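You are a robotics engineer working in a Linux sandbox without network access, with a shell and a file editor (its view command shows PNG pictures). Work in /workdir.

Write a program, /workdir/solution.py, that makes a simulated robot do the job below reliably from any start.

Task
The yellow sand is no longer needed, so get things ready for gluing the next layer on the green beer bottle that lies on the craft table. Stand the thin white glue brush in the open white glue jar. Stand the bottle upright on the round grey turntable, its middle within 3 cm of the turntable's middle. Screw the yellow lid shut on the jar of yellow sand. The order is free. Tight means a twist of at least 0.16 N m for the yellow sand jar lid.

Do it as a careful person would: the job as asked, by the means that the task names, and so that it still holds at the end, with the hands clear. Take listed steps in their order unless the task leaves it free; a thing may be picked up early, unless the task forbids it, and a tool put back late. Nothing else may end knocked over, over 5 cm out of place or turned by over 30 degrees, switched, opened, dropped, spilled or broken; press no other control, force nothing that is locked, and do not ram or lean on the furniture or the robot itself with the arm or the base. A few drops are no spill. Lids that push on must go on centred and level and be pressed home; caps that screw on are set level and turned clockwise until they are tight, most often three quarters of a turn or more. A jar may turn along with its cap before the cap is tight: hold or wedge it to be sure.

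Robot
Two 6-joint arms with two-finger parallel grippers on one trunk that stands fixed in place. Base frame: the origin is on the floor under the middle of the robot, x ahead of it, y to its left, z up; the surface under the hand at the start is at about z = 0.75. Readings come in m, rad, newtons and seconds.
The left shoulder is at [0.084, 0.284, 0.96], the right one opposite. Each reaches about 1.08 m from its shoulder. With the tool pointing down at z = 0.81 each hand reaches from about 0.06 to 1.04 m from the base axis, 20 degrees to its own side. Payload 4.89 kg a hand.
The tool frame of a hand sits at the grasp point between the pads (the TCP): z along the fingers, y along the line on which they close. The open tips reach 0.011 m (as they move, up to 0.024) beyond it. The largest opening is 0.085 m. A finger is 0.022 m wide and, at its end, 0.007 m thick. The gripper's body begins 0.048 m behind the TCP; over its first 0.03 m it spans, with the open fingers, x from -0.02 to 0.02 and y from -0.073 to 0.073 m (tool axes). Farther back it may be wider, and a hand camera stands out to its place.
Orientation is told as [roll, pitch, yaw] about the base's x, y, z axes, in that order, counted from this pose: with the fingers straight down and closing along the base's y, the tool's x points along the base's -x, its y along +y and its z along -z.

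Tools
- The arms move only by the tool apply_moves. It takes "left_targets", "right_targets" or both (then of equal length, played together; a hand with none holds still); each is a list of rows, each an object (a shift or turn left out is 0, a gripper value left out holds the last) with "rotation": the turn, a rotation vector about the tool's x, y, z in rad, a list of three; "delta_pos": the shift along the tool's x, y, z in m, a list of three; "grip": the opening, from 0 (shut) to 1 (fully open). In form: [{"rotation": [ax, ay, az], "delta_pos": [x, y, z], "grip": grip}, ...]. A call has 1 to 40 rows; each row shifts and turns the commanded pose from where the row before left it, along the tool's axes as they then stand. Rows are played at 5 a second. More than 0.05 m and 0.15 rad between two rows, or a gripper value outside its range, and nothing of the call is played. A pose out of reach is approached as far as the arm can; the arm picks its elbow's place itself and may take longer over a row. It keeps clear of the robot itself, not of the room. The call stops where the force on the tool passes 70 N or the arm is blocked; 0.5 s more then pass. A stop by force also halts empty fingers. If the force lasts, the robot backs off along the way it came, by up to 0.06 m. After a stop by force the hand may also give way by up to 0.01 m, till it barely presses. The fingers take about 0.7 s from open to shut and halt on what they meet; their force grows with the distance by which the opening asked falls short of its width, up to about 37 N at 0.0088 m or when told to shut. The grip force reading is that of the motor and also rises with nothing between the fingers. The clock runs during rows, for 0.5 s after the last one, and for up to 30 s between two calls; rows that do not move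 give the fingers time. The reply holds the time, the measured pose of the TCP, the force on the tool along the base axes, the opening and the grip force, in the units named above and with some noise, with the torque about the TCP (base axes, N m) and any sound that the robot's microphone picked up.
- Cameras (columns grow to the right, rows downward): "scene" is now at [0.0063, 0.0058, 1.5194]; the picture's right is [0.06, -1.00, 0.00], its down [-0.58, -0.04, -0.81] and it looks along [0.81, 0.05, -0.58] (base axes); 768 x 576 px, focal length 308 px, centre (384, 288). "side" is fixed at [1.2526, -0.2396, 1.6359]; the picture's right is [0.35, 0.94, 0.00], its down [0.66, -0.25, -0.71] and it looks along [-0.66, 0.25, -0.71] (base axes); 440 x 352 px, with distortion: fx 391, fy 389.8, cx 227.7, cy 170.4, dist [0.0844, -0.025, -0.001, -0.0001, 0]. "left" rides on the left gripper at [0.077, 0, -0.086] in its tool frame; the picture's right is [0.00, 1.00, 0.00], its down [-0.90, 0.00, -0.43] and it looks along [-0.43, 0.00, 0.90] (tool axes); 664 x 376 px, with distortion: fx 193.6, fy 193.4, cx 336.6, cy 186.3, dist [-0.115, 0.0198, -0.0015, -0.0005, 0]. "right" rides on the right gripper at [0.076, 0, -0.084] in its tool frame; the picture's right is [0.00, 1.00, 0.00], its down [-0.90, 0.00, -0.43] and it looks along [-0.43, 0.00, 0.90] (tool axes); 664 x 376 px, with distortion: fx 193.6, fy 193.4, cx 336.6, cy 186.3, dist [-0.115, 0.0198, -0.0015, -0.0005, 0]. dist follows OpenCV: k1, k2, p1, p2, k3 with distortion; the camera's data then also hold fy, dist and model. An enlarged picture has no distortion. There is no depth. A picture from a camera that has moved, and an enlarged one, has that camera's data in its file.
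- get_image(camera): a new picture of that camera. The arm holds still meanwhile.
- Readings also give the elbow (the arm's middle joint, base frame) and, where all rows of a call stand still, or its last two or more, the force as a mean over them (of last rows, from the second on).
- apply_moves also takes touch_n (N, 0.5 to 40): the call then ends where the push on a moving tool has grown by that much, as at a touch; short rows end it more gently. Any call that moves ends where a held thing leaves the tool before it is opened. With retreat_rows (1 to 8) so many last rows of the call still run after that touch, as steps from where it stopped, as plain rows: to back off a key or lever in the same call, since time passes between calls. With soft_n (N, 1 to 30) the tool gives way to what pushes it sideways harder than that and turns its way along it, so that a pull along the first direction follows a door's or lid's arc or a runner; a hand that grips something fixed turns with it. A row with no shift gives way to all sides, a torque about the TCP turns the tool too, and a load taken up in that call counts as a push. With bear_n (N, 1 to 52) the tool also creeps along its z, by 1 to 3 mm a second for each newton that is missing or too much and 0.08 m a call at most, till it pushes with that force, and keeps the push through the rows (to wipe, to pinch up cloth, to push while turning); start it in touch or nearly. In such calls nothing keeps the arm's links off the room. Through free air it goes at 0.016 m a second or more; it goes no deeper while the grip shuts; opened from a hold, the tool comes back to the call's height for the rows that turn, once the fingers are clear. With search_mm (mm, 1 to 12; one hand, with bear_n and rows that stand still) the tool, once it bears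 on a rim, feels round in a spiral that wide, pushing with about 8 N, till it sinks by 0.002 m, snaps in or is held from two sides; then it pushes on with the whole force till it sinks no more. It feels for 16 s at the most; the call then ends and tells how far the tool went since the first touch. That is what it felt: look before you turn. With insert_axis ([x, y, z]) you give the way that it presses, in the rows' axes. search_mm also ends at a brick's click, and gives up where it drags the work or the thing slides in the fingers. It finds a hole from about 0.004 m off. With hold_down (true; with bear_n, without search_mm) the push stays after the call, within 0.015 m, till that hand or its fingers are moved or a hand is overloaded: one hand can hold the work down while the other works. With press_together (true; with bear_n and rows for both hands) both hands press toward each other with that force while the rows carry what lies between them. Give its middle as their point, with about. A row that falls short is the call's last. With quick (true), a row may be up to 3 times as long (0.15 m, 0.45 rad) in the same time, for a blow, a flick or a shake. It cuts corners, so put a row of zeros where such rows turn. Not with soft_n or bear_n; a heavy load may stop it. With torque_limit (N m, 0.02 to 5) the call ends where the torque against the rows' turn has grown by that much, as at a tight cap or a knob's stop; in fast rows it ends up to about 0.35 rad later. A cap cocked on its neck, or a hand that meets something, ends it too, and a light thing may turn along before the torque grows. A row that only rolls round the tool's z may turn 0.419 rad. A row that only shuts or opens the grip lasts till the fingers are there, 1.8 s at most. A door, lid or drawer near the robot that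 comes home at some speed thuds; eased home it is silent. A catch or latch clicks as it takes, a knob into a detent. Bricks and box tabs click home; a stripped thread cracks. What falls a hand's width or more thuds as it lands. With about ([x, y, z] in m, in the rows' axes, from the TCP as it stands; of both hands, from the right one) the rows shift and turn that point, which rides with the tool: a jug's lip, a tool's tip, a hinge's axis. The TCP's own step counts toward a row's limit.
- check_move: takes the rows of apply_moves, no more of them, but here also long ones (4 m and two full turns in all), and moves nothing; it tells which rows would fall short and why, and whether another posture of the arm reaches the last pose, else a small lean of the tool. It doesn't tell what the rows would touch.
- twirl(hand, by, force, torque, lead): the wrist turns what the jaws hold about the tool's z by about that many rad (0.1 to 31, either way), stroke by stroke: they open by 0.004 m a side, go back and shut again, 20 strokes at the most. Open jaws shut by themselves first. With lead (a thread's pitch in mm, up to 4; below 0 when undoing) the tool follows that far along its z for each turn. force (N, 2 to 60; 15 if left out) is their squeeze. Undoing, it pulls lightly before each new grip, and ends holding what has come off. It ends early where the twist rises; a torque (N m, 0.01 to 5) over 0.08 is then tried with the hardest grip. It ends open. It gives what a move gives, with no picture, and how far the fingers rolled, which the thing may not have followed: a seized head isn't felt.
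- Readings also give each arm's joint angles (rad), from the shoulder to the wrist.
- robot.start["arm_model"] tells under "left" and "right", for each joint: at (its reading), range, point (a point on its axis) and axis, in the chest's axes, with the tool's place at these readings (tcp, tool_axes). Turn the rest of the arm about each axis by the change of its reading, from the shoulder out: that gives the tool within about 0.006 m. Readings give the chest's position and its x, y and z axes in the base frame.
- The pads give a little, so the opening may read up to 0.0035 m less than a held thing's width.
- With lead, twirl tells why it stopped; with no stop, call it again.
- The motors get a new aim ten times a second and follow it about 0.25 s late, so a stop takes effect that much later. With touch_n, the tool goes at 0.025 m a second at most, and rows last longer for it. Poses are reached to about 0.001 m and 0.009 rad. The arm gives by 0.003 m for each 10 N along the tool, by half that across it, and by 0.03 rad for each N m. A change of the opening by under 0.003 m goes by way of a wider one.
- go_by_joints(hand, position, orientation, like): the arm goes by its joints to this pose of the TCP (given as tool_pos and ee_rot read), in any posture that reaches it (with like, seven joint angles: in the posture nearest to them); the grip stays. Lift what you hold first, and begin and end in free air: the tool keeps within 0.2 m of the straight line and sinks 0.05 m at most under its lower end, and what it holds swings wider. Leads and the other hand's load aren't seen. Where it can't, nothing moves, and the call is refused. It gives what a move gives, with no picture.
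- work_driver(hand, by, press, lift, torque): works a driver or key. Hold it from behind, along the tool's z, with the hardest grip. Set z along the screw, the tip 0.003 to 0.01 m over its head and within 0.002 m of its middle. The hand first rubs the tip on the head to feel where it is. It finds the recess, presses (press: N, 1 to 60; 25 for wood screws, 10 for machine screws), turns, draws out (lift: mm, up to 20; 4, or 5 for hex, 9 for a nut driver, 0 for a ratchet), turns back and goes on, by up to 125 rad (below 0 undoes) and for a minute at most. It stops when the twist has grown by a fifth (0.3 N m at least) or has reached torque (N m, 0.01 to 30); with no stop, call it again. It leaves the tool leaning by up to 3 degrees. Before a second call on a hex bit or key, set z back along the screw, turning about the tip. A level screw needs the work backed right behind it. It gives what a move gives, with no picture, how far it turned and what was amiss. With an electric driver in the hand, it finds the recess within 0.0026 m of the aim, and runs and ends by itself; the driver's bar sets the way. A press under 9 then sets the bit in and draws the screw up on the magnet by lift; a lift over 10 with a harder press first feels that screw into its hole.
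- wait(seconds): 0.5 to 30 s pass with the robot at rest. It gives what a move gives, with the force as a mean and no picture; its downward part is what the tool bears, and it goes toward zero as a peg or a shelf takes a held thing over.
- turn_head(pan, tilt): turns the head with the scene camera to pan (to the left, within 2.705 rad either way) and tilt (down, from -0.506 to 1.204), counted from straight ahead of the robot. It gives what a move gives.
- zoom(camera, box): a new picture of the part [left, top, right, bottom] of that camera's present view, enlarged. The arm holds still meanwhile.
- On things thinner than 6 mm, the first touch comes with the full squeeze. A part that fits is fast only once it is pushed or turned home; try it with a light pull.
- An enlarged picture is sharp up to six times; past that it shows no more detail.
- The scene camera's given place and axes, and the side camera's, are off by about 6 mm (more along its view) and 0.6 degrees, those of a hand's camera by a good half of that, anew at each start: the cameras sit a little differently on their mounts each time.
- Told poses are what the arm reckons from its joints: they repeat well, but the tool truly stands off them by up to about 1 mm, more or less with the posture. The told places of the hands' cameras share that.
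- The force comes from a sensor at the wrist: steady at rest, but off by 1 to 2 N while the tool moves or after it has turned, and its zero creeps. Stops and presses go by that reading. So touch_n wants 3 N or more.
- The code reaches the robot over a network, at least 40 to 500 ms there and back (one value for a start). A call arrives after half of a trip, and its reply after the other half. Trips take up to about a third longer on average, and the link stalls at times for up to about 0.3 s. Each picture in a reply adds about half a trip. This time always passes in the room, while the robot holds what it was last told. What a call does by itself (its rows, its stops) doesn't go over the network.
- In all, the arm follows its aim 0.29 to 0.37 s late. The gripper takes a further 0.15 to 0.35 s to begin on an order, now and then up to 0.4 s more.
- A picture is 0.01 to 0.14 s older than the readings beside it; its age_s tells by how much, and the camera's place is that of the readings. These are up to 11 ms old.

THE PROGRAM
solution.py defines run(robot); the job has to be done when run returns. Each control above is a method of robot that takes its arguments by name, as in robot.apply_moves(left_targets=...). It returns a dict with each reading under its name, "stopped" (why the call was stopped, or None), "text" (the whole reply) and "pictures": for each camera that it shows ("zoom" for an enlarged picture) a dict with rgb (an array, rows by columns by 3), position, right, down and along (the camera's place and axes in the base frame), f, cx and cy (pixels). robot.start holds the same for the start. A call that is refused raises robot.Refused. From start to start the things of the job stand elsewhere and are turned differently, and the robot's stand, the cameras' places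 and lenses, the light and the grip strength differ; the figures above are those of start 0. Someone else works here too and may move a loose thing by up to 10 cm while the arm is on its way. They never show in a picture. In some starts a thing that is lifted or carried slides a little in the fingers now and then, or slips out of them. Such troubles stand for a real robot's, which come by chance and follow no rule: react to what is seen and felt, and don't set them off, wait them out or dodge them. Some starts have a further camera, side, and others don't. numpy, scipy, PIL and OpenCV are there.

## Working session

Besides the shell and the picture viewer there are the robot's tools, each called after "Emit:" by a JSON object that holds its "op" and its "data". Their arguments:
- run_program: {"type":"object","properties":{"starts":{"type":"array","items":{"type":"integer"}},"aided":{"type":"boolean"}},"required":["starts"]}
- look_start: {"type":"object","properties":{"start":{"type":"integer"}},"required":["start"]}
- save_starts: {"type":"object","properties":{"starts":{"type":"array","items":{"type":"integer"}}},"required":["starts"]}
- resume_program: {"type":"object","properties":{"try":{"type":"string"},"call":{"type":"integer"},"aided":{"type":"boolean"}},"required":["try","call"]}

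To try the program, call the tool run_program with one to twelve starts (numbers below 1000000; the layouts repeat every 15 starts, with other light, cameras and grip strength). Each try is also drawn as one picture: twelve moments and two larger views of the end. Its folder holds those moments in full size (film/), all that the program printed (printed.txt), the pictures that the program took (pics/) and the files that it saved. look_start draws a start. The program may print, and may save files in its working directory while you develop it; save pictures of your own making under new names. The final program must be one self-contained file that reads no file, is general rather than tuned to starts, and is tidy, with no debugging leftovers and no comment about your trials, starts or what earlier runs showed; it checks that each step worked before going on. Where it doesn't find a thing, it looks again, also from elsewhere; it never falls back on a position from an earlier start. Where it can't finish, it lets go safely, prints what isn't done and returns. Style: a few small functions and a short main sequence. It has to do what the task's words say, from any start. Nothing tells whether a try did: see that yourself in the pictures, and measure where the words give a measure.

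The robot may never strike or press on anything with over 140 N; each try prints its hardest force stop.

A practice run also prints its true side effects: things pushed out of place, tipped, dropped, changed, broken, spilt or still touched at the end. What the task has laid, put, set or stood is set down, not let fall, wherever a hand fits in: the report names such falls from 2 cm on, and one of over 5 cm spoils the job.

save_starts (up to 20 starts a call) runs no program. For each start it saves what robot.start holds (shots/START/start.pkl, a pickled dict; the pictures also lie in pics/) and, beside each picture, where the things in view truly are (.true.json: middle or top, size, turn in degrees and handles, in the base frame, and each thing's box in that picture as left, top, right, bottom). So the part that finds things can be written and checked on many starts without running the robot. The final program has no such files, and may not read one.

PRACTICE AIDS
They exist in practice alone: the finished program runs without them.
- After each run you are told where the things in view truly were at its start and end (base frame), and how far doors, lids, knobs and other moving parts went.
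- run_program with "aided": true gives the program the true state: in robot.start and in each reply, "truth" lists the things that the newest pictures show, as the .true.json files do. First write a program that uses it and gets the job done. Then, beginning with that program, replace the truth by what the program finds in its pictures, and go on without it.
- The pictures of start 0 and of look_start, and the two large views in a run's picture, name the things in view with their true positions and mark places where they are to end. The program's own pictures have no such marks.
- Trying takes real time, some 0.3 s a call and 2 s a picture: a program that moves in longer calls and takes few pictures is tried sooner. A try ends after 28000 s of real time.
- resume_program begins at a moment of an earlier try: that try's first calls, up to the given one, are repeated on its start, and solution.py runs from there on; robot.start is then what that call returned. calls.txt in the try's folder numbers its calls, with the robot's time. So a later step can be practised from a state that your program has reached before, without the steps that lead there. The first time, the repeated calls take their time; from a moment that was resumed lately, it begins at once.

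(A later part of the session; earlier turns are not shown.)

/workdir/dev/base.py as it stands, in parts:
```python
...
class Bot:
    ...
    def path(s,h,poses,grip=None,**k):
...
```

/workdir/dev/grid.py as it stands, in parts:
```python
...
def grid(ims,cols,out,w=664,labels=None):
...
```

```bash
cd /workdir; ls -la . dev; cat dev/p_motion.py
```

```text
.:
total 64
drwxr-xr-x  8 agent agent  4096 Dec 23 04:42 .
drwxr-xr-x 22 root  root   4096 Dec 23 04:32 ..
drwxr-xr-x  2 agent agent  4096 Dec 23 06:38 dev
drwxr-xr-x  2 agent agent  4096 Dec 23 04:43 out
drwxr-xr-x  2 agent agent  4096 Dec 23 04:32 pics
drwxr-xr-x 30 agent agent  4096 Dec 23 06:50 runs
drwxr-xr-x 17 agent agent  4096 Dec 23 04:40 shots
-rw-r--r--  1 agent agent 30660 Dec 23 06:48 solution.py
drwxr-xr-x  3 agent agent  4096 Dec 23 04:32 start0

dev:
total 168
drwxr-xr-x 2 agent agent  4096 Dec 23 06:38 .
drwxr-xr-x 8 agent agent  4096 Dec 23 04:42 ..
-rw-r--r-- 1 agent agent  3171 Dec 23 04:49 base.py
-rw-r--r-- 1 agent agent  1061 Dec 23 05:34 c1.py
-rw-r--r-- 1 agent agent   986 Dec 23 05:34 c2.py
-rw-r--r-- 1 agent agent   430 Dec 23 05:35 c3.py
-rw-r--r-- 1 agent agent  1025 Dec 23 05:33 grid.py
-rw-r--r-- 1 agent agent  1108 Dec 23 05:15 kin_check.py
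-rw-r--r-- 1 agent agent  1311 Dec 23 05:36 l1.py
-rw-r--r-- 1 agent agent  2129 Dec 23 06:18 l2.py
-rw-r--r-- 1 agent agent   705 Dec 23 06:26 l3.py
-rw-r--r-- 1 agent agent   827 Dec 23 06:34 l4.py
-rw-r--r-- 1 agent agent   895 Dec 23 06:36 l5.py
-rw-r--r-- 1 agent agent   503 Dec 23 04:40 mont.py
-rw-r--r-- 1 agent agent 11964 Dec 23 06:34 old_p_motion.py
-rw-r--r-- 1 agent agent 12487 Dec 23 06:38 p_motion.py
-rw-r--r-- 1 agent agent  4666 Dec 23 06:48 p_plan.py
-rw-r--r-- 1 agent agent  7173 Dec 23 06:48 p_steps.py
-rw-r--r-- 1 agent agent  1962 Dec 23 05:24 p_view.py
-rw-r--r-- 1 agent agent   451 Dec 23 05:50 show.py
-rw-r--r-- 1 agent agent   639 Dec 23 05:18 t1.py
-rw-r--r-- 1 agent agent  3004 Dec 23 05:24 t2.py
-rw-r--r-- 1 agent agent  1568 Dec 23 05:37 t_common.py
-rw-r--r-- 1 agent agent  1333 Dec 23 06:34 t_known.py
-rw-r--r-- 1 agent agent  2393 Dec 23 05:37 t_lid.py
-rw-r--r-- 1 agent agent  2384 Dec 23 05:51 t_lid2.py
-rw-r--r-- 1 agent agent  1458 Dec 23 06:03 t_lid3.py
-rw-r--r-- 1 agent agent  1838 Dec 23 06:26 t_lid4.py
-rw-r--r-- 1 agent agent  5181 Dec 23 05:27 t_phys.py
-rw-r--r-- 1 agent agent  2324 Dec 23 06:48 t_spy.py
-rw-r--r-- 1 agent agent   964 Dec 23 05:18 t_survey.py
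-rw-r--r-- 1 agent agent  2677 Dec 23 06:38 t_world.py
-rw-r--r-- 1 agent agent   753 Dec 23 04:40 truth.py
-rw-r--r-- 1 agent agent   804 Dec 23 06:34 world.py
"""Craft table: screw the sand jar shut, stand the bottle on the turntable, stand the brush in the glue jar."""
from collections import namedtuple
from functools import cached_property
from itertools import product

import cv2
import numpy as np
from scipy import ndimage, optimize
from scipy.spatial.transform import Rotation

UP = np.array([0.0, 0.0, 1.0])
TABLE = 0.75
AREA = np.array([[0.3, -0.9], [1.3, 0.9]])
CELL = 0.01
SIDES = {"left": 1, "right": -1}
UPPER_ARM, FOREARM, WRIST_SIDE, WRIST_OUT, HAND = 0.425, 0.392, 0.134, 0.1, 0.242
FULL_OPENING = 0.085
NO_BALLS = np.zeros((0, 4))
ALL_ROUND = np.radians(np.arange(0, 360, 6))

# Each thing is round about its own z axis: cylinders (from, to, radius), counted from its foot.
SHAPES = {
    "bottle": [(0, 0.175, 0.038), (0.175, 0.21, 0.028), (0.21, 0.278, 0.019)],
    "turntable": [(0, 0.062, 0.09)],
    "sand jar": [(0, 0.078, 0.0235)],
    "lid": [(0, 0.011, 0.024)],
    "glue jar": [(0, 0.093, 0.034)],
    "brush": [(0, 0.183, 0.004)],
}


class Trouble(Exception):
    """A step did not work out."""


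# ---------------------------------------------------------------- geometry

def unit(v):
    return v / np.linalg.norm(v, axis=-1, keepdims=True)


def dot(a, b):
    return (a * b).sum(-1)


def level(angle):
    """The horizontal direction with this heading."""
    return np.stack([np.cos(angle), np.sin(angle), np.zeros_like(angle)], -1)


def frame(origin, x, z):
    """Poses from their origins and their x and z axes."""
    origin, x, z = np.broadcast_arrays(origin, x, z)
    poses = np.zeros(origin.shape[:-1] + (4, 4))
    poses[..., :3, :] = np.stack([x, np.cross(z, x), z, origin], -1)
    poses[..., 3, 3] = 1
    return poses


def motion(shift=(0, 0, 0), turn=(0, 0, 0)):
    """Poses from shifts and rotation vectors."""
    axes = Rotation.from_rotvec(turn).as_matrix()
    return frame(shift, axes[..., 0], axes[..., 2])


def spun(pose, angles):
    """A pose turned about its own z axis."""
    return pose @ frame(0, level(angles), UP)


def carry(poses, points):
    """Points given in the frames of poses, in the outer frame."""
    return points @ np.swapaxes(poses[..., :3, :3], -1, -2) + poses[..., None, :3, 3]


def turn_between(a, b):
    return Rotation.from_matrix(a[:3, :3].T @ b[:3, :3]).as_rotvec()


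def straight(a, b, step=0.02, turn_step=0.08):
    """Poses on the straight way from pose a to pose b."""
    turn, shift = turn_between(a, b), b[:3, 3] - a[:3, 3]
    count = int(max(np.linalg.norm(shift) / step, np.linalg.norm(turn) / turn_step)) + 1
    share = np.arange(1, count + 1)[:, None] / count
    return motion(shift * share) @ a @ motion(turn=turn * share)


def tip_reach(opening):
    """How far the fingertips stand beyond the TCP."""
    return 0.024 - 0.013 * (opening / FULL_OPENING) ** 2.6


# ---------------------------------------------------------------- the arm's shape and reach

def arm_plane(side, places, ways):
    """For TCP places and finger directions: the arm's base, its plane's axes and its middle wrist axis."""
    base = np.array([0.06, 0.42 * SIDES[side], 0.96])
    x, y, _ = np.moveaxis(places - HAND * ways - base, -1, 0)
    out = level(np.arctan2(y, x) + SIDES[side] * np.arcsin(np.minimum(WRIST_SIDE / np.hypot(x, y), 1)))
    across = np.cross(UP, out)
    return base, out, across, unit(np.cross(ways, across))


def rolled(side, places, ways, rolls):
    """Tool poses from TCP places, finger directions and angles of the last joint."""
    return spun(frame(places, -arm_plane(side, places, ways)[3], ways), rolls)


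def roll_of(side, poses):
    axis = arm_plane(side, poses[..., :3, 3], poses[..., :3, 2])[3]
    return np.arctan2(dot(axis, poses[..., :3, 1]), -dot(axis, poses[..., :3, 0]))


def arm_balls(side, poses):
    """Centres and radii of balls that cover the arm's links, and whether it reaches the poses."""
    places, ways = poses[..., :3, 3], poses[..., :3, 2]
    base, out, across, axis = arm_plane(side, places, ways)
    inward = -SIDES[side] * across
    wrist = places - HAND * ways - WRIST_OUT * axis
    end = wrist - WRIST_SIDE * inward
    span = np.linalg.norm(end - base, axis=-1)
    reached = ((span < UPPER_ARM + FOREARM - 0.006) & (dot(end - base, out) > 0.12) & (abs(dot(ways, across)) < 0.87)
               & (dot(ways, out) > -0.6) & (abs(roll_of(side, poses)) < 2.97))
    bend = np.arccos(np.clip((span**2 + UPPER_ARM**2 - FOREARM**2) / (2 * span * UPPER_ARM), -1, 1))
    rise = (np.arcsin((end[..., 2] - base[2]) / span) + bend)[..., None]
    elbow = base + UPPER_ARM * (np.cos(rise) * out + np.sin(rise) * UP)
    links = [(elbow + 0.15 * inward, elbow - 0.02 * inward, 0.065, 4), (elbow, end, 0.045, 9),
             (end - 0.03 * inward, wrist, 0.045, 5), (wrist - 0.03 * axis, wrist + WRIST_OUT * axis, 0.045, 4)]
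    centres = np.concatenate([np.linspace(a, b, count, axis=-2) for a, b, _, count in links], -2)
    return centres, np.concatenate([[radius] * count for _, _, radius, count in links]), reached


def hand_balls(opening):
    """Balls (x, y, z, radius in the tool frame) that cover the hand's body, and balls that cover its fingers."""
    half, tip = opening / 2, tip_reach(opening)
    body = [(0, 0, -0.075, 0.027), (0.083, 0, -0.098, 0.024), (-0.043, 0, -0.11, 0.024)]
    body += [(0, 0, -z, 0.043) for z in np.arange(0.115, 0.28, 0.04)]
    knuckles = (half + 0.012, tip - 0.05), (0.035 + half / 2, -0.06), (0.05, -0.085)
    body += [(0, sign * y, z, 0.017) for sign in (-1, 1) for y, z in knuckles]
    fingers = [(x, sign * (half + 0.004), tip - z, 0.006) for x, sign, z in product((-0.006, 0.006), (-1, 1), (0.005, 0.02, 0.035))]
    return np.array(body), np.array(fingers)


class Room:
    """The free space over the table: a grid of distances from the clutter, and cylinders (foot, axis, length, radius)."""

    def __init__(self, free, cylinders=()):
        self.free, self.cylinders = free, list(cylinders)

    def plus(self, cylinders):
        return Room(self.free, self.cylinders + cylinders)

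    def gap(self, points):
        """Distances from points to the nearest thing, the table top aside."""
        cells = (points - [*AREA[0], TABLE]) / CELL
        gap = ndimage.map_coordinates(self.free, np.moveaxis(cells, -1, 0), order=1, mode="nearest")
        for foot, axis, length, radius in self.cylinders:
            along = (points - foot) @ axis
            aside = np.sqrt(abs(dot(points - foot, points - foot) - along**2))
            gap = np.minimum(gap, np.hypot(np.maximum(aside - radius, 0), along - along.clip(0, length)))
        return gap

    def clearance(self, side, paths, opening, load=NO_BALLS):
        """The least distance of arm, hand and load from things along each path; -1 where the arm can't follow it."""
        centres, radii, reached = arm_balls(side, paths)
        least = (self.gap(centres) - radii).min(-1)
        body, fingers = hand_balls(opening)
        for balls, keep_off_table in ((body, True), (np.vstack([fingers, load]), False)):
            centres = carry(paths, balls[:, :3])
            gaps = self.gap(centres) - balls[:, 3]
            if keep_off_table:
                gaps = np.minimum(gaps, 2 * (centres[..., 2] - balls[:, 3] - TABLE))
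            least = np.minimum(least, gaps.min(-1))
        return np.where(reached, least, -1).min(-1)


def sweep(side, a, b):
    """Poses from a to b that turn the last joint the way its range allows."""
    roll_a, roll_b = roll_of(side, a), roll_of(side, b)
    bend = np.arccos(np.clip(a[:3, 2] @ b[:3, 2], -1, 1))
    count = int(max(np.linalg.norm(b[:3, 3] - a[:3, 3]) / 0.02, (abs(roll_b - roll_a) + bend) / 0.07)) + 1
    share = np.arange(1, count + 1) / count
    between = a + (b - a) * share[:, None, None]
    return rolled(side, between[:, :3, 3], unit(between[:, :3, 2]), roll_a + (roll_b - roll_a) * share)


def raised(side, pose, height, pull):
    """The pose lifted to a height and drawn toward the shoulder by a share of that lift."""
    lift = height - pose[2, 3]
    return motion(lift * (UP - pull * arm_plane(side, pose[:3, 3], pose[:3, 2])[1])) @ pose


def best_route(room, side, a, b, opening, load=NO_BALLS):
    """The lowest roomy way from pose a up, over and down to pose b, as (clearance, poses)."""
    routes = []
    for lift, pull in product((0.0, 0.04, 0.08, 0.13, 0.19, 0.26), (0.0, 0.5, 1.2)):
        over_a, over_b = (raised(side, pose, max(a[2, 3], b[2, 3]) + lift, pull) for pose in (a, b))
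        legs = straight(a, over_a), sweep(side, over_a, over_b), straight(over_b, b)
        gaps = [room.clearance(side, leg, opening, load) for leg in legs]
        merit = min(*gaps, 0.04) + 0.5 * min(gaps[1], 0.06) - 0.02 * lift - 0.001 * pull
        routes.append((merit, min(gaps), np.concatenate(legs)))
    return max(routes, key=lambda route: route[0])[1:]


# ---------------------------------------------------------------- moving a hand

class Arm:
    """One arm: its commanded pose, its readings and the mount error of its camera."""

    def __init__(self, robot, side):
        self.robot, self.side = robot, side
        self.reply = robot.start
        self.aim = self.measured()
        self.mount = np.eye(4)

    def read(self, name):
        return np.array(self.reply[f"{self.side}_{name}"])

    @property
    def opening(self):
        return float(self.read("width"))

    def measured(self):
        turn = Rotation.from_euler("xyz", self.read("ee_rot")).as_matrix()
        return frame(self.read("tool_pos"), -turn[:, 0], -turn[:, 2])

    def play(self, rows, **options):
        """Play rows; tells why they were cut short, or None."""
        self.reply = self.robot.apply_moves(**{f"{self.side}_targets": rows}, **options)
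        return self.reply["stopped"] or next((key for key in self.reply if "out of reach" in key), None)

    def follow(self, poses, pressing=False, **options):
        """Go through poses; tells why the hand stopped on the way, or None."""
        poses = np.concatenate([straight(a, b, 0.048, 0.145) for a, b in zip([self.aim, *poses], poses)])
        for first in range(0, len(poses), 40):
            rows = []
            for pose in poses[first:first + 40]:
                shift = self.aim[:3, :3].T @ (pose[:3, 3] - self.aim[:3, 3])
                rows.append({"rotation": turn_between(self.aim, pose).tolist(), "delta_pos": shift.tolist()})
                self.aim = pose
            stop = self.play(rows, **options)
            if stop:
                self.aim = self.measured()
                return stop
            if not pressing:
                self.aim = frame(self.read("tool_pos"), self.aim[:3, 0], self.aim[:3, 2])
        return None

    def run(self, poses, **options):
        stop = self.follow(poses, **options)
        if stop:
            raise Trouble(f"the {self.side} hand was stopped ({stop})")

    def go(self, pose, step=0.015, **options):
        self.run(straight(self.aim, pose, step), **options)

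    def feel(self, pose, force=4.0, step=0.002):
        """Go slowly toward a pose; True if something was touched on the way."""
        return bool(self.follow(straight(self.aim, pose, step), touch_n=force))

    def grip(self, opening):
        """Set the opening; gives the width at which the fingers came to rest."""
        self.play([{"grip": opening / FULL_OPENING}])
        return self.opening

    def wrench(self, rows=5):
        """Force and torque, as means over a short rest."""
        self.play([{}] * rows)
        return np.array([self.read("force"), self.read("torque")])

    def travel(self, room, pose, load=NO_BALLS):
        """Go to a pose by a way that keeps clear of the things on the table."""
        least, poses = best_route(room, self.side, self.aim, pose, self.opening, load)
        if least < min(0, room.clearance(self.side, self.aim[None], self.opening, load) - 0.002):
            raise Trouble(f"no clear way for the {self.side} hand")
        self.run(poses if len(load) else np.concatenate([poses[1:-1:2], poses[-1:]]))

    def posed(self, x, y, z, tilt, roll):
        """A pose on this arm's own side (y counts outward), with the fingers tilted ahead."""
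        sign = SIDES[self.side]
        return rolled(self.side, np.array([x, y * sign, z]), np.array([np.sin(tilt), 0, -np.cos(tilt)]), roll * sign)

    def park(self, room):
        rest = self.posed(0.42, 0.66, 1.2, 0, 0)
        if abs(rest - self.aim).max() > 0.02:
            self.travel(room, rest)
```

```bash
cd /workdir; cat dev/p_plan.py dev/p_steps.py
```

```text
# ---------------------------------------------------------------- planning a grasp

def hold(slope, flip, point, edge, width):
    """A tool pose in a thing's frame. The fingers slope toward its foot, flip 1 puts the camera on the foot's side,
    and one end (edge 1 or -1) or the middle (0) of the fingertips' end edge lies at a point (x, z) of the thing."""
    way, upward = np.array([-np.cos(slope), 0, -np.sin(slope)]), np.array([-np.sin(slope), 0, np.cos(slope)])
    return frame([point[0], 0, point[1]] - 0.011 * edge * upward - tip_reach(width) * way, -flip * upward, way)


STEEP = (1.37, 1.22, 1.07, 0.92, 0.77)
HOLDS = {
    "bottle": [hold(slope, flip, (-0.013, 0.13 + 0.02 * slope), 0, 0.076) for flip in (1, -1) for slope in (0.3, 0.15, 0.45)],
    "lid": [hold(slope, -1, (0.003, 0.0015), -1, 0.047) for slope in STEEP],
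    "sand jar": [hold(slope, -1, (0.003, 0.054), -1, 0.047) for slope in STEEP],
    "brush": [hold(slope, 1, (-0.003, 0.13), 1, 0.007) for slope in (0.7, 0.5, 0.3)],
}
STEADYING = hold(0.12, 1, (-0.012, 0.028), 0, 0.047)
SCREWING = hold(np.pi / 2, 1, (0, 0.0745), 0, 0.047)
OPENINGS = {"bottle": FULL_OPENING, "lid": 0.062, "sand jar": 0.065, "brush": 0.03}
WIDTHS = {"bottle": 0.076, "lid": 0.047, "sand jar": 0.047, "brush": 0.0065}
BASES = {"bottle": "turntable", "lid": "sand jar", "brush": "glue jar"}
Held = namedtuple("Held", "name arm grasp")
DROPS = {"bottle": 0.05, "lid": 0.03, "sand jar": 0.04, "brush": 0.12}


def way_out(poses, distance=0.08):
    """The paths on which open fingers leave a thing: upward, or backward where they lie flat."""
    closing = poses[..., :3, 1]
    ways = np.where(poses[..., 2:3, 2] < -0.66, unit(UP - closing * closing[..., 2:]), -poses[..., :3, 2])
    return motion(ways[..., None, :] * np.linspace(0, distance, 5)[:, None]) @ poses[..., None, :, :]


def load_of(name, grasp):
    """Balls in the tool frame that cover a thing which is held in this way."""
    balls = np.array([(0, 0, z, radius) for low, high, radius in SHAPES[name]
                      for z in np.arange(low + min(radius, (high - low) / 2), high, 0.02)])
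    return np.c_[carry(np.linalg.inv(grasp), balls[:, :3]), balls[:, 3]]


def roomiest(gaps, poses):
    """The pose that, like its neighbours, has the most room, as (clearance, pose)."""
    best = np.argmax(np.minimum(gaps, 0.04) + 0.2 * ndimage.uniform_filter1d(gaps.clip(-0.05, 0.08), 3, mode="nearest"))
    return gaps[best], poses[best]


def best_grasp(room, side, name, pose, grasp):
    """The roomiest tool pose that takes a thing with this hold, as (clearance, pose)."""
    upright = abs(pose[2, 2]) > 0.7
    spins = ALL_ROUND if upright else np.linspace(-0.4, 0.4, 9) if name == "bottle" else np.zeros(1)
    poses = spun(pose, spins) @ grasp
    return roomiest(room.clearance(side, way_out(poses), OPENINGS[name]) - 0.01 * abs(spins) * (not upright), poses)


def best_release(room, side, name, goal, grasp):
    """The roomiest tool pose that lowers a held thing onto its goal, as (clearance, pose)."""
    poses = spun(goal, ALL_ROUND) @ grasp
    down = motion(UP * np.linspace(0, DROPS[name], 5)[:, None]) @ poses[:, None]
    return roomiest(room.clearance(side, np.concatenate([down, way_out(poses)], 1), OPENINGS[name]), poses)


def plan_transfer(room, goal_room, name, pose, goal):
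    """The arm, hold and tool pose with which a thing is best taken for its goal."""
    plans = []
    for side, (rank, grasp) in product(SIDES, enumerate(HOLDS[name])):
        gap_a, start = best_grasp(room, side, name, pose, grasp)
        gap_b, end = best_release(goal_room, side, name, goal, grasp)
        merit = min(gap_a, gap_b, 0.03) + 0.1 * (min(gap_a, 0.05) + min(gap_b, 0.05)) - 0.001 * rank
        plans.append((merit, min(gap_a, gap_b), side, grasp, start, end))
    for _, gap, side, grasp, start, end in sorted(plans, key=lambda plan: -plan[0]):
        lifted, over = motion(0.04 * UP) @ start, motion(DROPS[name] * UP) @ end
        if gap > 0 and best_route(goal_room, side, lifted, over, OPENINGS[name], load_of(name, grasp))[0] > 0:
            return side, grasp, start
    raise Trouble(f"no arm can take the {name} to its place")


def arm_cylinders(side, poses, opening):
    """Cylinders that cover an arm's wrist and hand at some poses."""
    centres, radii, _ = arm_balls(side, poses)
    hand = np.vstack(hand_balls(opening))
    centres = np.concatenate([centres[:, -12:], carry(poses, hand[:, :3])], 1).reshape(-1, 3)
    radii = np.tile(np.concatenate([radii[-12:], hand[:, 3]]), len(poses))
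    return [(centre - 0.7 * radius * UP, UP, 1.4 * radius, radius) for centre, radius in zip(centres, radii)]


# ---------------------------------------------------------------- taking and bringing things

def approach(world, name, goal):
    """Bring a hand over a thing and look at it from there, following it if it has been moved."""
    for _ in range(4):
        seen = world.things[name]
        side, grasp, start = plan_transfer(world.room(name), world.room(name, BASES.get(name)), name, seen, goal)
        arm = world.use(side)
        arm.grip(OPENINGS[name])
        arm.travel(world.room(), way_out(start)[-1])
        if world.inspect(arm, name) < 0.012:
            return arm, grasp, np.linalg.inv(seen) @ start
    raise Trouble(f"the {name} does not stay in one place")


def take(world, name, goal):
    """Grasp a thing and lift it a little; gives the arm that holds it."""
    arm, grasp, hold_now = approach(world, name, goal)
    arm.go(way_out(world.things[name] @ hold_now, 0.045)[-1], touch_n=10)
    if world.inspect(arm, name) > 0.008:
        raise Trouble(f"the {name} has been moved")
    start = world.things[name] @ hold_now
    arm.go(way_out(start, 0.045)[-1], touch_n=10)
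    if arm.feel(start, force=6, step=0.005) and np.linalg.norm((arm.aim - start)[:3, 3]) > 0.003:
        raise Trouble(f"the fingers met something on their way to the {name}")
    arm.grip(0)
    world.held = Held(name, arm, grasp)
    check_hold(world)
    arm.go(motion(0.04 * UP) @ arm.aim, 0.01)
    check_hold(world)
    return arm


def check_hold(world):
    name, arm, _ = world.held
    if abs(arm.opening - WIDTHS[name]) > 0.004:
        world.held = None
        raise Trouble(f"the {name} is not in the hand")


def bring(world, goal):
    """Carry the held thing to just above a goal; gives the tool pose that sets it there."""
    name, arm, grasp = world.held
    room = world.room(name, BASES.get(name))
    gap, end = best_release(room, arm.side, name, goal, grasp)
    if gap < 0:
        raise Trouble(f"there is no room to set the {name} down")
    arm.travel(room if name == "lid" else world.room(name), motion(DROPS[name] * UP) @ end, load_of(name, grasp))
    check_hold(world)
    return end


def set_down(world, end, force=4.0):
    """Lower the held thing till it stands; gives how far above the expected height that was."""
    arm = world.held.arm
    arm.go(motion(DROPS[world.held.name] * UP) @ end)
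    if not arm.feel(motion(0.012 * UP) @ end, force, 0.005):
        arm.feel(motion(-0.012 * UP) @ end, force, 0.002)
    return arm.aim[2, 3] - end[2, 3]


def let_go(world):
    name, arm, grasp = world.held
    arm.grip(OPENINGS[name])
    world.things[name], world.held = arm.aim @ np.linalg.inv(grasp), None
    arm.go(way_out(arm.aim)[-1])


def on(world, base, height):
    return motion(world.things[base][:3, 3] + height * UP)


# ---------------------------------------------------------------- the three steps

def stand_bottle(world):
    take(world, "bottle", on(world, "turntable", 0.062))
    for _ in range(4):
        end = bring(world, on(world, "turntable", 0.062))
        if world.inspect(None, "turntable") < 0.012:
            break
    if abs(set_down(world, end)) > 0.011:
        raise Trouble("the bottle does not come to stand on the turntable")
    let_go(world)


def stand_brush(world):
    arm = take(world, "brush", on(world, "glue jar", 0.006))
    for _ in range(4):
        end = bring(world, on(world, "glue jar", 0.006))
        if world.inspect(arm, "glue jar") < 0.006:
            break
    if set_down(world, end, 3) > 0.03:
        raise Trouble("the brush does not go into the glue jar")
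    let_go(world)


def put_lid_on(world):
    arm = take(world, "lid", on(world, "sand jar", 0.073))
    grasp = world.held.grasp
    for _ in range(4):
        room, load = world.room("lid"), load_of("lid", grasp)
        end = best_release(world.room("lid", "sand jar"), arm.side, "lid", on(world, "sand jar", 0.073), grasp)[1]
        back = -0.06 * unit(end[:3, 2] * [1, 1, 0])
        looks = motion(back + UP * np.arange(0.04, 0.15, 0.02)[:, None]) @ end
        arm.travel(room, looks[np.argmax(room.clearance(arm.side, looks[:, None], arm.opening, load).clip(-1, 0.02))], load)
        check_hold(world)
        if world.inspect(arm, "sand jar") < 0.012:
            break
    grasp = world.grasp_now()
    end = motion(on(world, "sand jar", 0.073)[:3, 3] - (end @ np.linalg.inv(grasp))[:3, 3]) @ end
    arm.travel(world.room("lid", "sand jar"), motion(DROPS["lid"] * UP) @ end, load)
    arm.go(motion(0.009 * UP) @ end)
    for offset in [np.zeros(3), *(0.0014 * level(np.arange(6) * np.pi / 3)), *(0.0026 * level(np.arange(11) * 0.57))]:
        arm.go(motion(offset + 0.007 * UP) @ end)
        arm.feel(motion(offset - 0.005 * UP) @ end, 5, 0.001)
        height = arm.read("tool_pos")[2] - end[2, 3]
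        print("probe", round(height, 4), end=" ")
        if height < 0.0022:
            return let_go(world)
        arm.go(motion(offset + 0.007 * UP) @ end)
    raise Trouble("the lid does not go onto the jar")


def screw_lid(world):
    home = world.things["sand jar"]
    del world.things["lid"]
    arm = take(world, "sand jar", home)
    helper, grasp = world.other(arm), world.held.grasp
    place = motion([0.62, 0.1 * SIDES[arm.side], 1.06])
    screwing = rolled(arm.side, (place @ SCREWING)[:3, 3], -UP, np.linspace(-2.7, 2.7, 10))
    room = world.room("sand jar")
    poses = spun(place, ALL_ROUND) @ STEADYING
    steady = roomiest(room.plus(arm_cylinders(arm.side, screwing, 0.062)).clearance(helper.side, way_out(poses), 0.07), poses)[1]
    beside = room.plus(arm_cylinders(helper.side, way_out(steady)[::2], 0.07))
    offer = best_release(beside, arm.side, "sand jar", place, grasp)[1]
    arm.travel(room, offer, load_of("sand jar", grasp))
    check_hold(world)
    helper.grip(0.07)
    helper.travel(room.plus(arm_cylinders(arm.side, offer[None], 0.05)), way_out(steady)[-1])
    helper.go(steady, touch_n=8)
    print("helper", helper.grip(0))
    arm.grip(0.065)
    arm.go(way_out(offer, 0.045)[-1])
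    arm.travel(beside, way_out(screwing[0], 0.03)[-1])
    arm.go(screwing[0], touch_n=8)
    world.snap("screw", arm)
    arm.reply = world.robot.twirl(hand=arm.side, by=10, force=30, torque=0.27, lead=3.6)
    print({k: v for k, v in arm.reply.items() if not k.startswith(("left", "right", "chest", "head", "truth", "text", "pictures"))})
    world.snap("screwed", arm)
    arm.aim = arm.measured()
    arm.grip(0)
    w0 = arm.wrench(8), helper.wrench(8)
    for k in range(2):
        arm.run([spun(arm.aim, 0.06)], pressing=True)
        print("twist", [round(float((a.wrench(8) - w)[1, 2] + np.cross(a.aim[:3, 3] - place[:3, 3], (a.wrench(2) - w)[0])[2]), 3) for a, w in zip((arm, helper), w0)])
    world.snap("checked", arm)
    arm.grip(0.065)
    arm.go(way_out(arm.aim, 0.03)[-1])
    arm.travel(beside, way_out(offer, 0.045)[-1])
    arm.go(offer, touch_n=8)
    arm.grip(0)
    check_hold(world)
    helper.grip(0.07)
    helper.go(way_out(steady)[-1])
    helper.park(room.plus(arm_cylinders(arm.side, offer[None], 0.05)))
    print("down", set_down(world, bring(world, home)))
    let_go(world)
    world.things["lid"] = on(world, "sand jar", 0.07)
```

```bash
cd /workdir; cat dev/t_known.py dev/t_spy.py dev/t_world.py dev/p_view.py dev/world.py dev/grid.py
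```

```text
import pickle, time
np.set_printoptions(precision=3,suppress=True,linewidth=200)
NAMES={'bottle':'beer bottle','turntable':'banding wheel','sand jar':'yellow sand jar','lid':'yellow sand jar lid','glue jar':'glue jar','brush':'glue brush'}
def known_heights(d):
    X,Y=np.meshgrid(np.arange(*AREA[:,0],CELL)-d[0],np.arange(*AREA[:,1],CELL)-d[1],indexing='ij'); H=np.zeros_like(X)
    for x,y,top,r in [(.846,.343,.772,.117),(.9,-.29,.807,.082),(.945,-.125,.782,.05),(.77,-.435,.80,.031),(.545,.495,.875,.048),(.8,-.005,.85,.036),(.815,-.095,.81,.03),(.55,.005,.831,.025),(.558,-.09,.831,.025),(.677,-.076,.79,.042),(.677,-.076,.832,.012),(.545,-.435,.85,.015),(.54,-.188,.975,.02),(.56,-.185,.975,.02),(.59,-.18,.975,.02),(.56,-.185,.88,.03)]:
        m=np.hypot(X-x,Y-y)<r+.003; H[m]=np.maximum(H[m],top)
    H[(abs(X-.585)<.075)&(abs(Y+.58)<.11)]=.925
    return H
def free_of(H): return ndimage.distance_transform_edt(TABLE+np.arange(0,.5,CELL)>=H[...,None])*CELL-CELL/2
def true_pose(n,t):
    L=SHAPES[n][-1][1]
    if n=='turntable': return motion(np.array(t['top'])-L*UP)
    c=np.array(t['centre']); yaw=np.radians(t['yaw'])
    if n=='bottle' and t['tilt']>45: ax=level(yaw-np.pi/2); return frame(c-L/2*ax,UP,ax)
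    if n=='brush' and t['tilt']<45: ax=-level(yaw); return frame(c-L/2*ax,UP,ax)
    return motion(c-L/2*UP)

class Spy:
    """dev only: logs changes of the true state"""
    def __init__(s,robot):
        s.r=robot; s.start=robot.start; s.Refused=robot.Refused; s.T={}; s.last={}; s.tool={}; s.rel={}; s.t=0; s.pics=[]; s.tag=''; s.note(robot.start,'start')
    def note(s,r,call):
        s.t=r.get('t',s.t)
        for side in SIDES:
            if side+'_tool_pos' in r:
                m=Rotation.from_euler('xyz',r[side+'_ee_rot']).as_matrix(); s.tool[side]=(frame(np.array(r[side+'_tool_pos']),-m[:,0],-m[:,2]),r[side+'_grasp_force'],r[side+'_width'])
        for k in r:
            if not k.startswith(('left','right','chest','head','stopped','text','truth','pictures')) and k not in('t','taken') and 'times;' not in k and call not in('twirl','start'): print(f'  [{s.t:.0f}] {k}: {str(r[k])[:120]}')
        for t in r.get('truth',[]):
            n=t['name']; s.T[n]=t
            if n not in NAMES.values() and n not in ('rinsing glass','small spray bottle'): continue
            c=np.array(t.get('centre',t.get('top'))); holder=[k for k,(P,f,w) in s.tool.items() if f>8 and w>0.003 and np.linalg.norm(P[:3,3]-c)<0.08 and (n!='yellow sand jar' or P[2,3]-c[2]<0.045)]
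            if holder:
                P=s.tool[holder[0]][0]; rel=(c-P[:3,3])@P[:3,:3]; old=s.rel.get(n)
                if old is None or old[0]!=holder[0]: s.rel[n]=(holder[0],rel)
                elif np.linalg.norm(rel-old[1])>0.0022: print(f'  [{s.t:.0f}] SLIDE {n} by {((rel-old[1])*1000).round(1)} at {c} tilt {t.get("tilt")}'); s.rel[n]=(holder[0],rel)
                s.last[n]=c
            else:
                was=s.rel.pop(n,None)
                if n in s.last and np.linalg.norm(c-s.last[n])>0.005: print(f'  [{s.t:.0f}] {"LEFT HAND" if was else "MOVED"} {n} {s.last[n]} -> {c} yaw {t.get("yaw")} tilt {t.get("tilt")} tools {[P[:3,3] for P,_,_ in s.tool.values()]}')
                s.last[n]=c
    def __getattr__(s,name):
        def call(**k):
            r=getattr(s.r,name)(**k); s.note(r,name)
            for cam,p in r.get('pictures',{}).items():
                s.pics.append(dict(p,cam=k.get('camera',cam),tag=s.tag,t=s.t,tools={a:b[0] for a,b in s.tool.items()},widths={a:b[2] for a,b in s.tool.items()},truth={t['name']:t for t in r.get('truth',[]) if t['name'] in NAMES.values()}))
            return r
        return call

class World:
    def __init__(s,robot):
        s.robot=robot; s.arms={k:Arm(robot,k) for k in SIDES}; s.held=None
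        hi=Room(free_of(np.full_like(known_heights((0,0)),1.0)))
        for a in s.arms.values():
            robot.tag='fingers'; robot.zoom(camera=a.side,box=[222,190,452,320]); a.park(hi)
        robot.turn_head(pan=0,tilt=0.8); s.glance()
    def glance(s):
        for a in s.arms.values():
            if hasattr(s,'free'): a.park(s.room())
        s.robot.tag='glance'; s.robot.zoom(camera='scene',box=[164,108,604,438]); T=s.robot.T
        if not hasattr(s,'free'):
            d=np.round((np.array(T['banding wheel']['top'][:2])-[.635,-.305])/.05)*.05; s.free=free_of(known_heights(d))
            T.setdefault('yellow sand jar lid',{'centre':[*(d+[.955,.075]),.7555],'yaw':90,'tilt':0})
        s.things={n:true_pose(n,T[t]) for n,t in NAMES.items()}
    def room(s,*skip):
        return Room(s.free,[(P[:3,3]+lo*P[:3,2],P[:3,2],hi-lo,r) for n,P in s.things.items() if n not in skip for lo,hi,r in SHAPES[n]])
    def other(s,arm): return next(a for a in s.arms.values() if a is not arm)
    def use(s,side): s.other(s.arms[side]).park(s.room()); return s.arms[side]
    def snap(s,tag,arm):
        s.robot.tag=tag; s.robot.zoom(camera=arm.side,box=[187,120,487,290]); T=s.robot.T; print(tag,[(T[n]['centre'],T[n]['yaw'],T[n]['tilt']) for n in ('yellow sand jar lid','yellow sand jar')])
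    def inspect(s,arm,name):
        s.robot.tag='inspect '+name
        if arm is None: s.robot.zoom(camera='scene',box=[380,180,620,360])
        elif name in('lid','sand jar'): s.robot.zoom(camera=arm.side,box=[167,80,507,272])
        else: s.robot.get_image(camera=arm.side)
        old=s.things[name]; s.things[name]=new=true_pose(name,s.robot.T[NAMES[name]]); L=SHAPES[name][-1][1]
        return np.linalg.norm(carry(new,np.array([0*UP,L*UP]))-carry(old,np.array([0*UP,L*UP])),axis=1).max()
    def grasp_now(s):
        return np.linalg.inv(true_pose('lid',s.robot.T[NAMES['lid']]))@s.held.arm.aim
def run(robot):
    robot=Spy(robot); w=World(robot)
    try:
        for step in (put_lid_on,screw_lid,stand_bottle,stand_brush):
            for attempt in range(2):
                print(f'[{robot.t:.0f}]',step.__name__)
                try: step(w); break
                except Trouble as e:
                    print(f'[{robot.t:.0f}] TROUBLE',e)
                    if w.held: return
                    for a in w.arms.values():
                        if a.aim[2,3]<1: a.grip(0.065); a.go(way_out(a.aim)[-1])
                    w.glance()
            else: return
        w.glance()
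    finally: pickle.dump(robot.pics,open('pics.pkl','wb'))


# ---------------------------------------------------------------- pictures

class View:
    """A picture with its camera's pose (x to the right, y down, z ahead) and lens."""

    def __init__(self, camera, picture, mount=np.eye(4)):
        self.camera, self.rgb = camera, picture["rgb"]
        self.told = frame(picture["position"], unit(picture["right"]), unit(picture["along"]))
        self.pose = self.told @ mount
        self.focal = np.array([picture["f"], picture.get("fy", picture["f"])])
        self.centre = np.array([picture["cx"], picture["cy"]]) - 0.5
        self.dist = picture.get("dist", np.zeros(5))

    def local(self, points):
        return (points - self.pose[:3, 3]) @ self.pose[:3, :3]

    def project(self, points):
        """Pixels (column, row) of points; far outside the picture for points out of its field."""
        x, y, z = np.moveaxis(self.local(points), -1, 0)
        depth = np.maximum(z, 1e-6)
        x, y = x / depth, y / depth
        r2, (k1, k2, p1, p2, k3) = np.minimum(x * x + y * y, 9.0), self.dist
        scale = 1 + r2 * (k1 + r2 * (k2 + r2 * k3))
        bent = np.stack([x * scale + 2 * p1 * x * y + p2 * (r2 + 2 * x * x), y * scale + 2 * p2 * x * y + p1 * (r2 + 2 * y * y)], -1)
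        return np.where((r2 < 9.0)[..., None], bent * self.focal + self.centre, -1e4)

    def sample(self, image, points, outside=np.nan):
        """The values of an image of this view at points in space."""
        pixels = self.project(points).astype(np.float32).reshape(len(points), -1, 2)
        values = cv2.remap(image.astype(np.float32), pixels, None, cv2.INTER_LINEAR, borderValue=(outside,) * 4)
        return values.reshape(points.shape[:-1] + image.shape[2:])


def plane(height, cell, area=AREA):
    """A grid of points on a level plane."""
    x, y = np.meshgrid(*(np.arange(low, high, cell) for low, high in np.transpose(area)), indexing="ij")
    return np.stack([x, y, np.full_like(x, height)], -1)
import pickle,sys,json,glob,time
for f in ('p_motion','p_plan'): exec(open(f'/workdir/dev/{f}.py').read())
exec(open('/workdir/dev/t_known.py').read())
def truth(s):
    T={}
    for f in glob.glob(f'/workdir/shots/{s}/**/*.true.json',recursive=True):
        j=json.load(open(f))
        for t in (j if isinstance(j,list) else j.get('things',j.get('truth',[]))): T.setdefault(t['name'],t)
    return T
def layout(s):
    T=truth(s); d=np.array(T['banding wheel']['top'][:2])-[.635,-.305]
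    T.setdefault('yellow sand jar lid',{'centre':[*(d+[.955,.075]),.7555],'yaw':90,'tilt':0})
    return d,{n:true_pose(n,T[t]) for n,t in NAMES.items()}
def room_of(free,things,*skip):
    return Room(free,[(P[:3,3]+lo*P[:3,2],P[:3,2],hi-lo,r) for n,P in things.items() if n not in skip for lo,hi,r in SHAPES[n]])
import sys,cv2,numpy as np
from PIL import Image
def grid(ims,cols,out,w=664,labels=None):
    ts=[]
    for i,im in enumerate(ims):
        if isinstance(im,str): im=np.array(Image.open(im).convert('RGB'))
        im=np.nan_to_num(im).clip(0,255).astype(np.uint8)
        if im.ndim==2: im=np.dstack([im]*3)
        im=cv2.resize(im,(w,int(round(im.shape[0]*w/im.shape[1]))),interpolation=cv2.INTER_AREA if w<im.shape[1] else cv2.INTER_CUBIC)
        if labels: cv2.putText(im,str(labels[i]),(4,16),0,0.5,(0,0,0),3); cv2.putText(im,str(labels[i]),(4,16),0,0.5,(255,255,0),1)
        ts.append(im)
    rows=[]
    for k in range(0,len(ts),cols):
        r=ts[k:k+cols]; h=max(t.shape[0] for t in r)
        r=[np.pad(t,((0,h-t.shape[0]),(0,0),(0,0))) for t in r]
        while len(r)<cols: r.append(r[0]*0)
        rows.append(np.hstack(r))
    Image.fromarray(np.vstack(rows)).save(out)
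if __name__=='__main__':
    fs=sys.argv[4:]; grid(fs,int(sys.argv[2]),sys.argv[1],int(sys.argv[3]),[f.split('/')[-1][:-4] for f in fs])
```

View /workdir/start0/pics/000_scene.png

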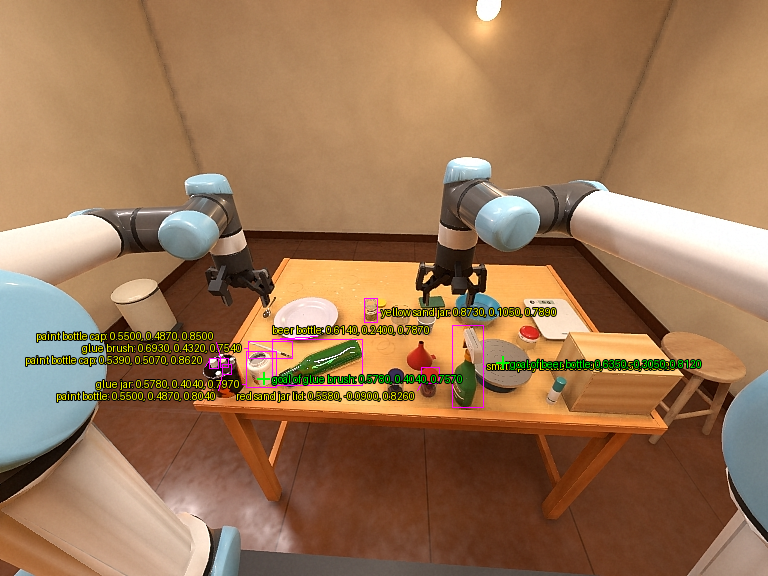

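```bash
cd /workdir; ls runs; cat > dev/v1.py <<'E'
import pickle,sys; sys.path.insert(0,'dev')
from grid import grid
pics,truth=pickle.load(open('runs/008_start0/survey.pkl','rb'))
print(type(pics),len(pics)); 
for p in pics: print(p[0] if isinstance(p,tuple) else {k:(v if k!='rgb' else v.shape) for k,v in p.items() if k in('cam','rgb','f','cx','cy')})
ims=[(p[1] if isinstance(p,tuple) else p)['rgb'] for p in pics]
grid(ims,3,'out/a.png',640,list(range(len(ims))))
E
python dev/v1.py
```

```text
002_start0
003_start0
004_start3
005_start3
006_start3
007_start3
008_start0
008_start10
008_start11
008_start13
008_start7
008_start9
009_start0
010_start13
010_start7
011_start7
012_start7
013_start7
014_start7
015_start7
016_start16
016_start17
016_start23
016_start24
016_start26
016_start27
016_start28
016_start29
<class 'list'> 11
{'f': 537.6, 'cx': 384.0, 'cy': 314.2, 'rgb': (576, 768, 3), 'cam': 'scene'}
{'f': 193.6, 'cx': 336.6, 'cy': 186.3, 'rgb': (376, 664, 3), 'cam': 'left'}
{'f': 193.6, 'cx': 336.6, 'cy': 186.3, 'rgb': (376, 664, 3), 'cam': 'left'}
{'f': 193.6, 'cx': 336.6, 'cy': 186.3, 'rgb': (376, 664, 3), 'cam': 'left'}
{'f': 193.6, 'cx': 336.6, 'cy': 186.3, 'rgb': (376, 664, 3), 'cam': 'left'}
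{'f': 193.6, 'cx': 336.6, 'cy': 186.3, 'rgb': (376, 664, 3), 'cam': 'left'}
{'f': 193.6, 'cx': 336.6, 'cy': 186.3, 'rgb': (376, 664, 3), 'cam': 'right'}
{'f': 193.6, 'cx': 336.6, 'cy': 186.3, 'rgb': (376, 664, 3), 'cam': 'right'}
{'f': 193.6, 'cx': 336.6, 'cy': 186.3, 'rgb': (376, 664, 3), 'cam': 'right'}
{'f': 193.6, 'cx': 336.6, 'cy': 186.3, 'rgb': (376, 664, 3), 'cam': 'right'}
{'f': 193.6, 'cx': 336.6, 'cy': 186.3, 'rgb': (376, 664, 3), 'cam': 'right'}
```

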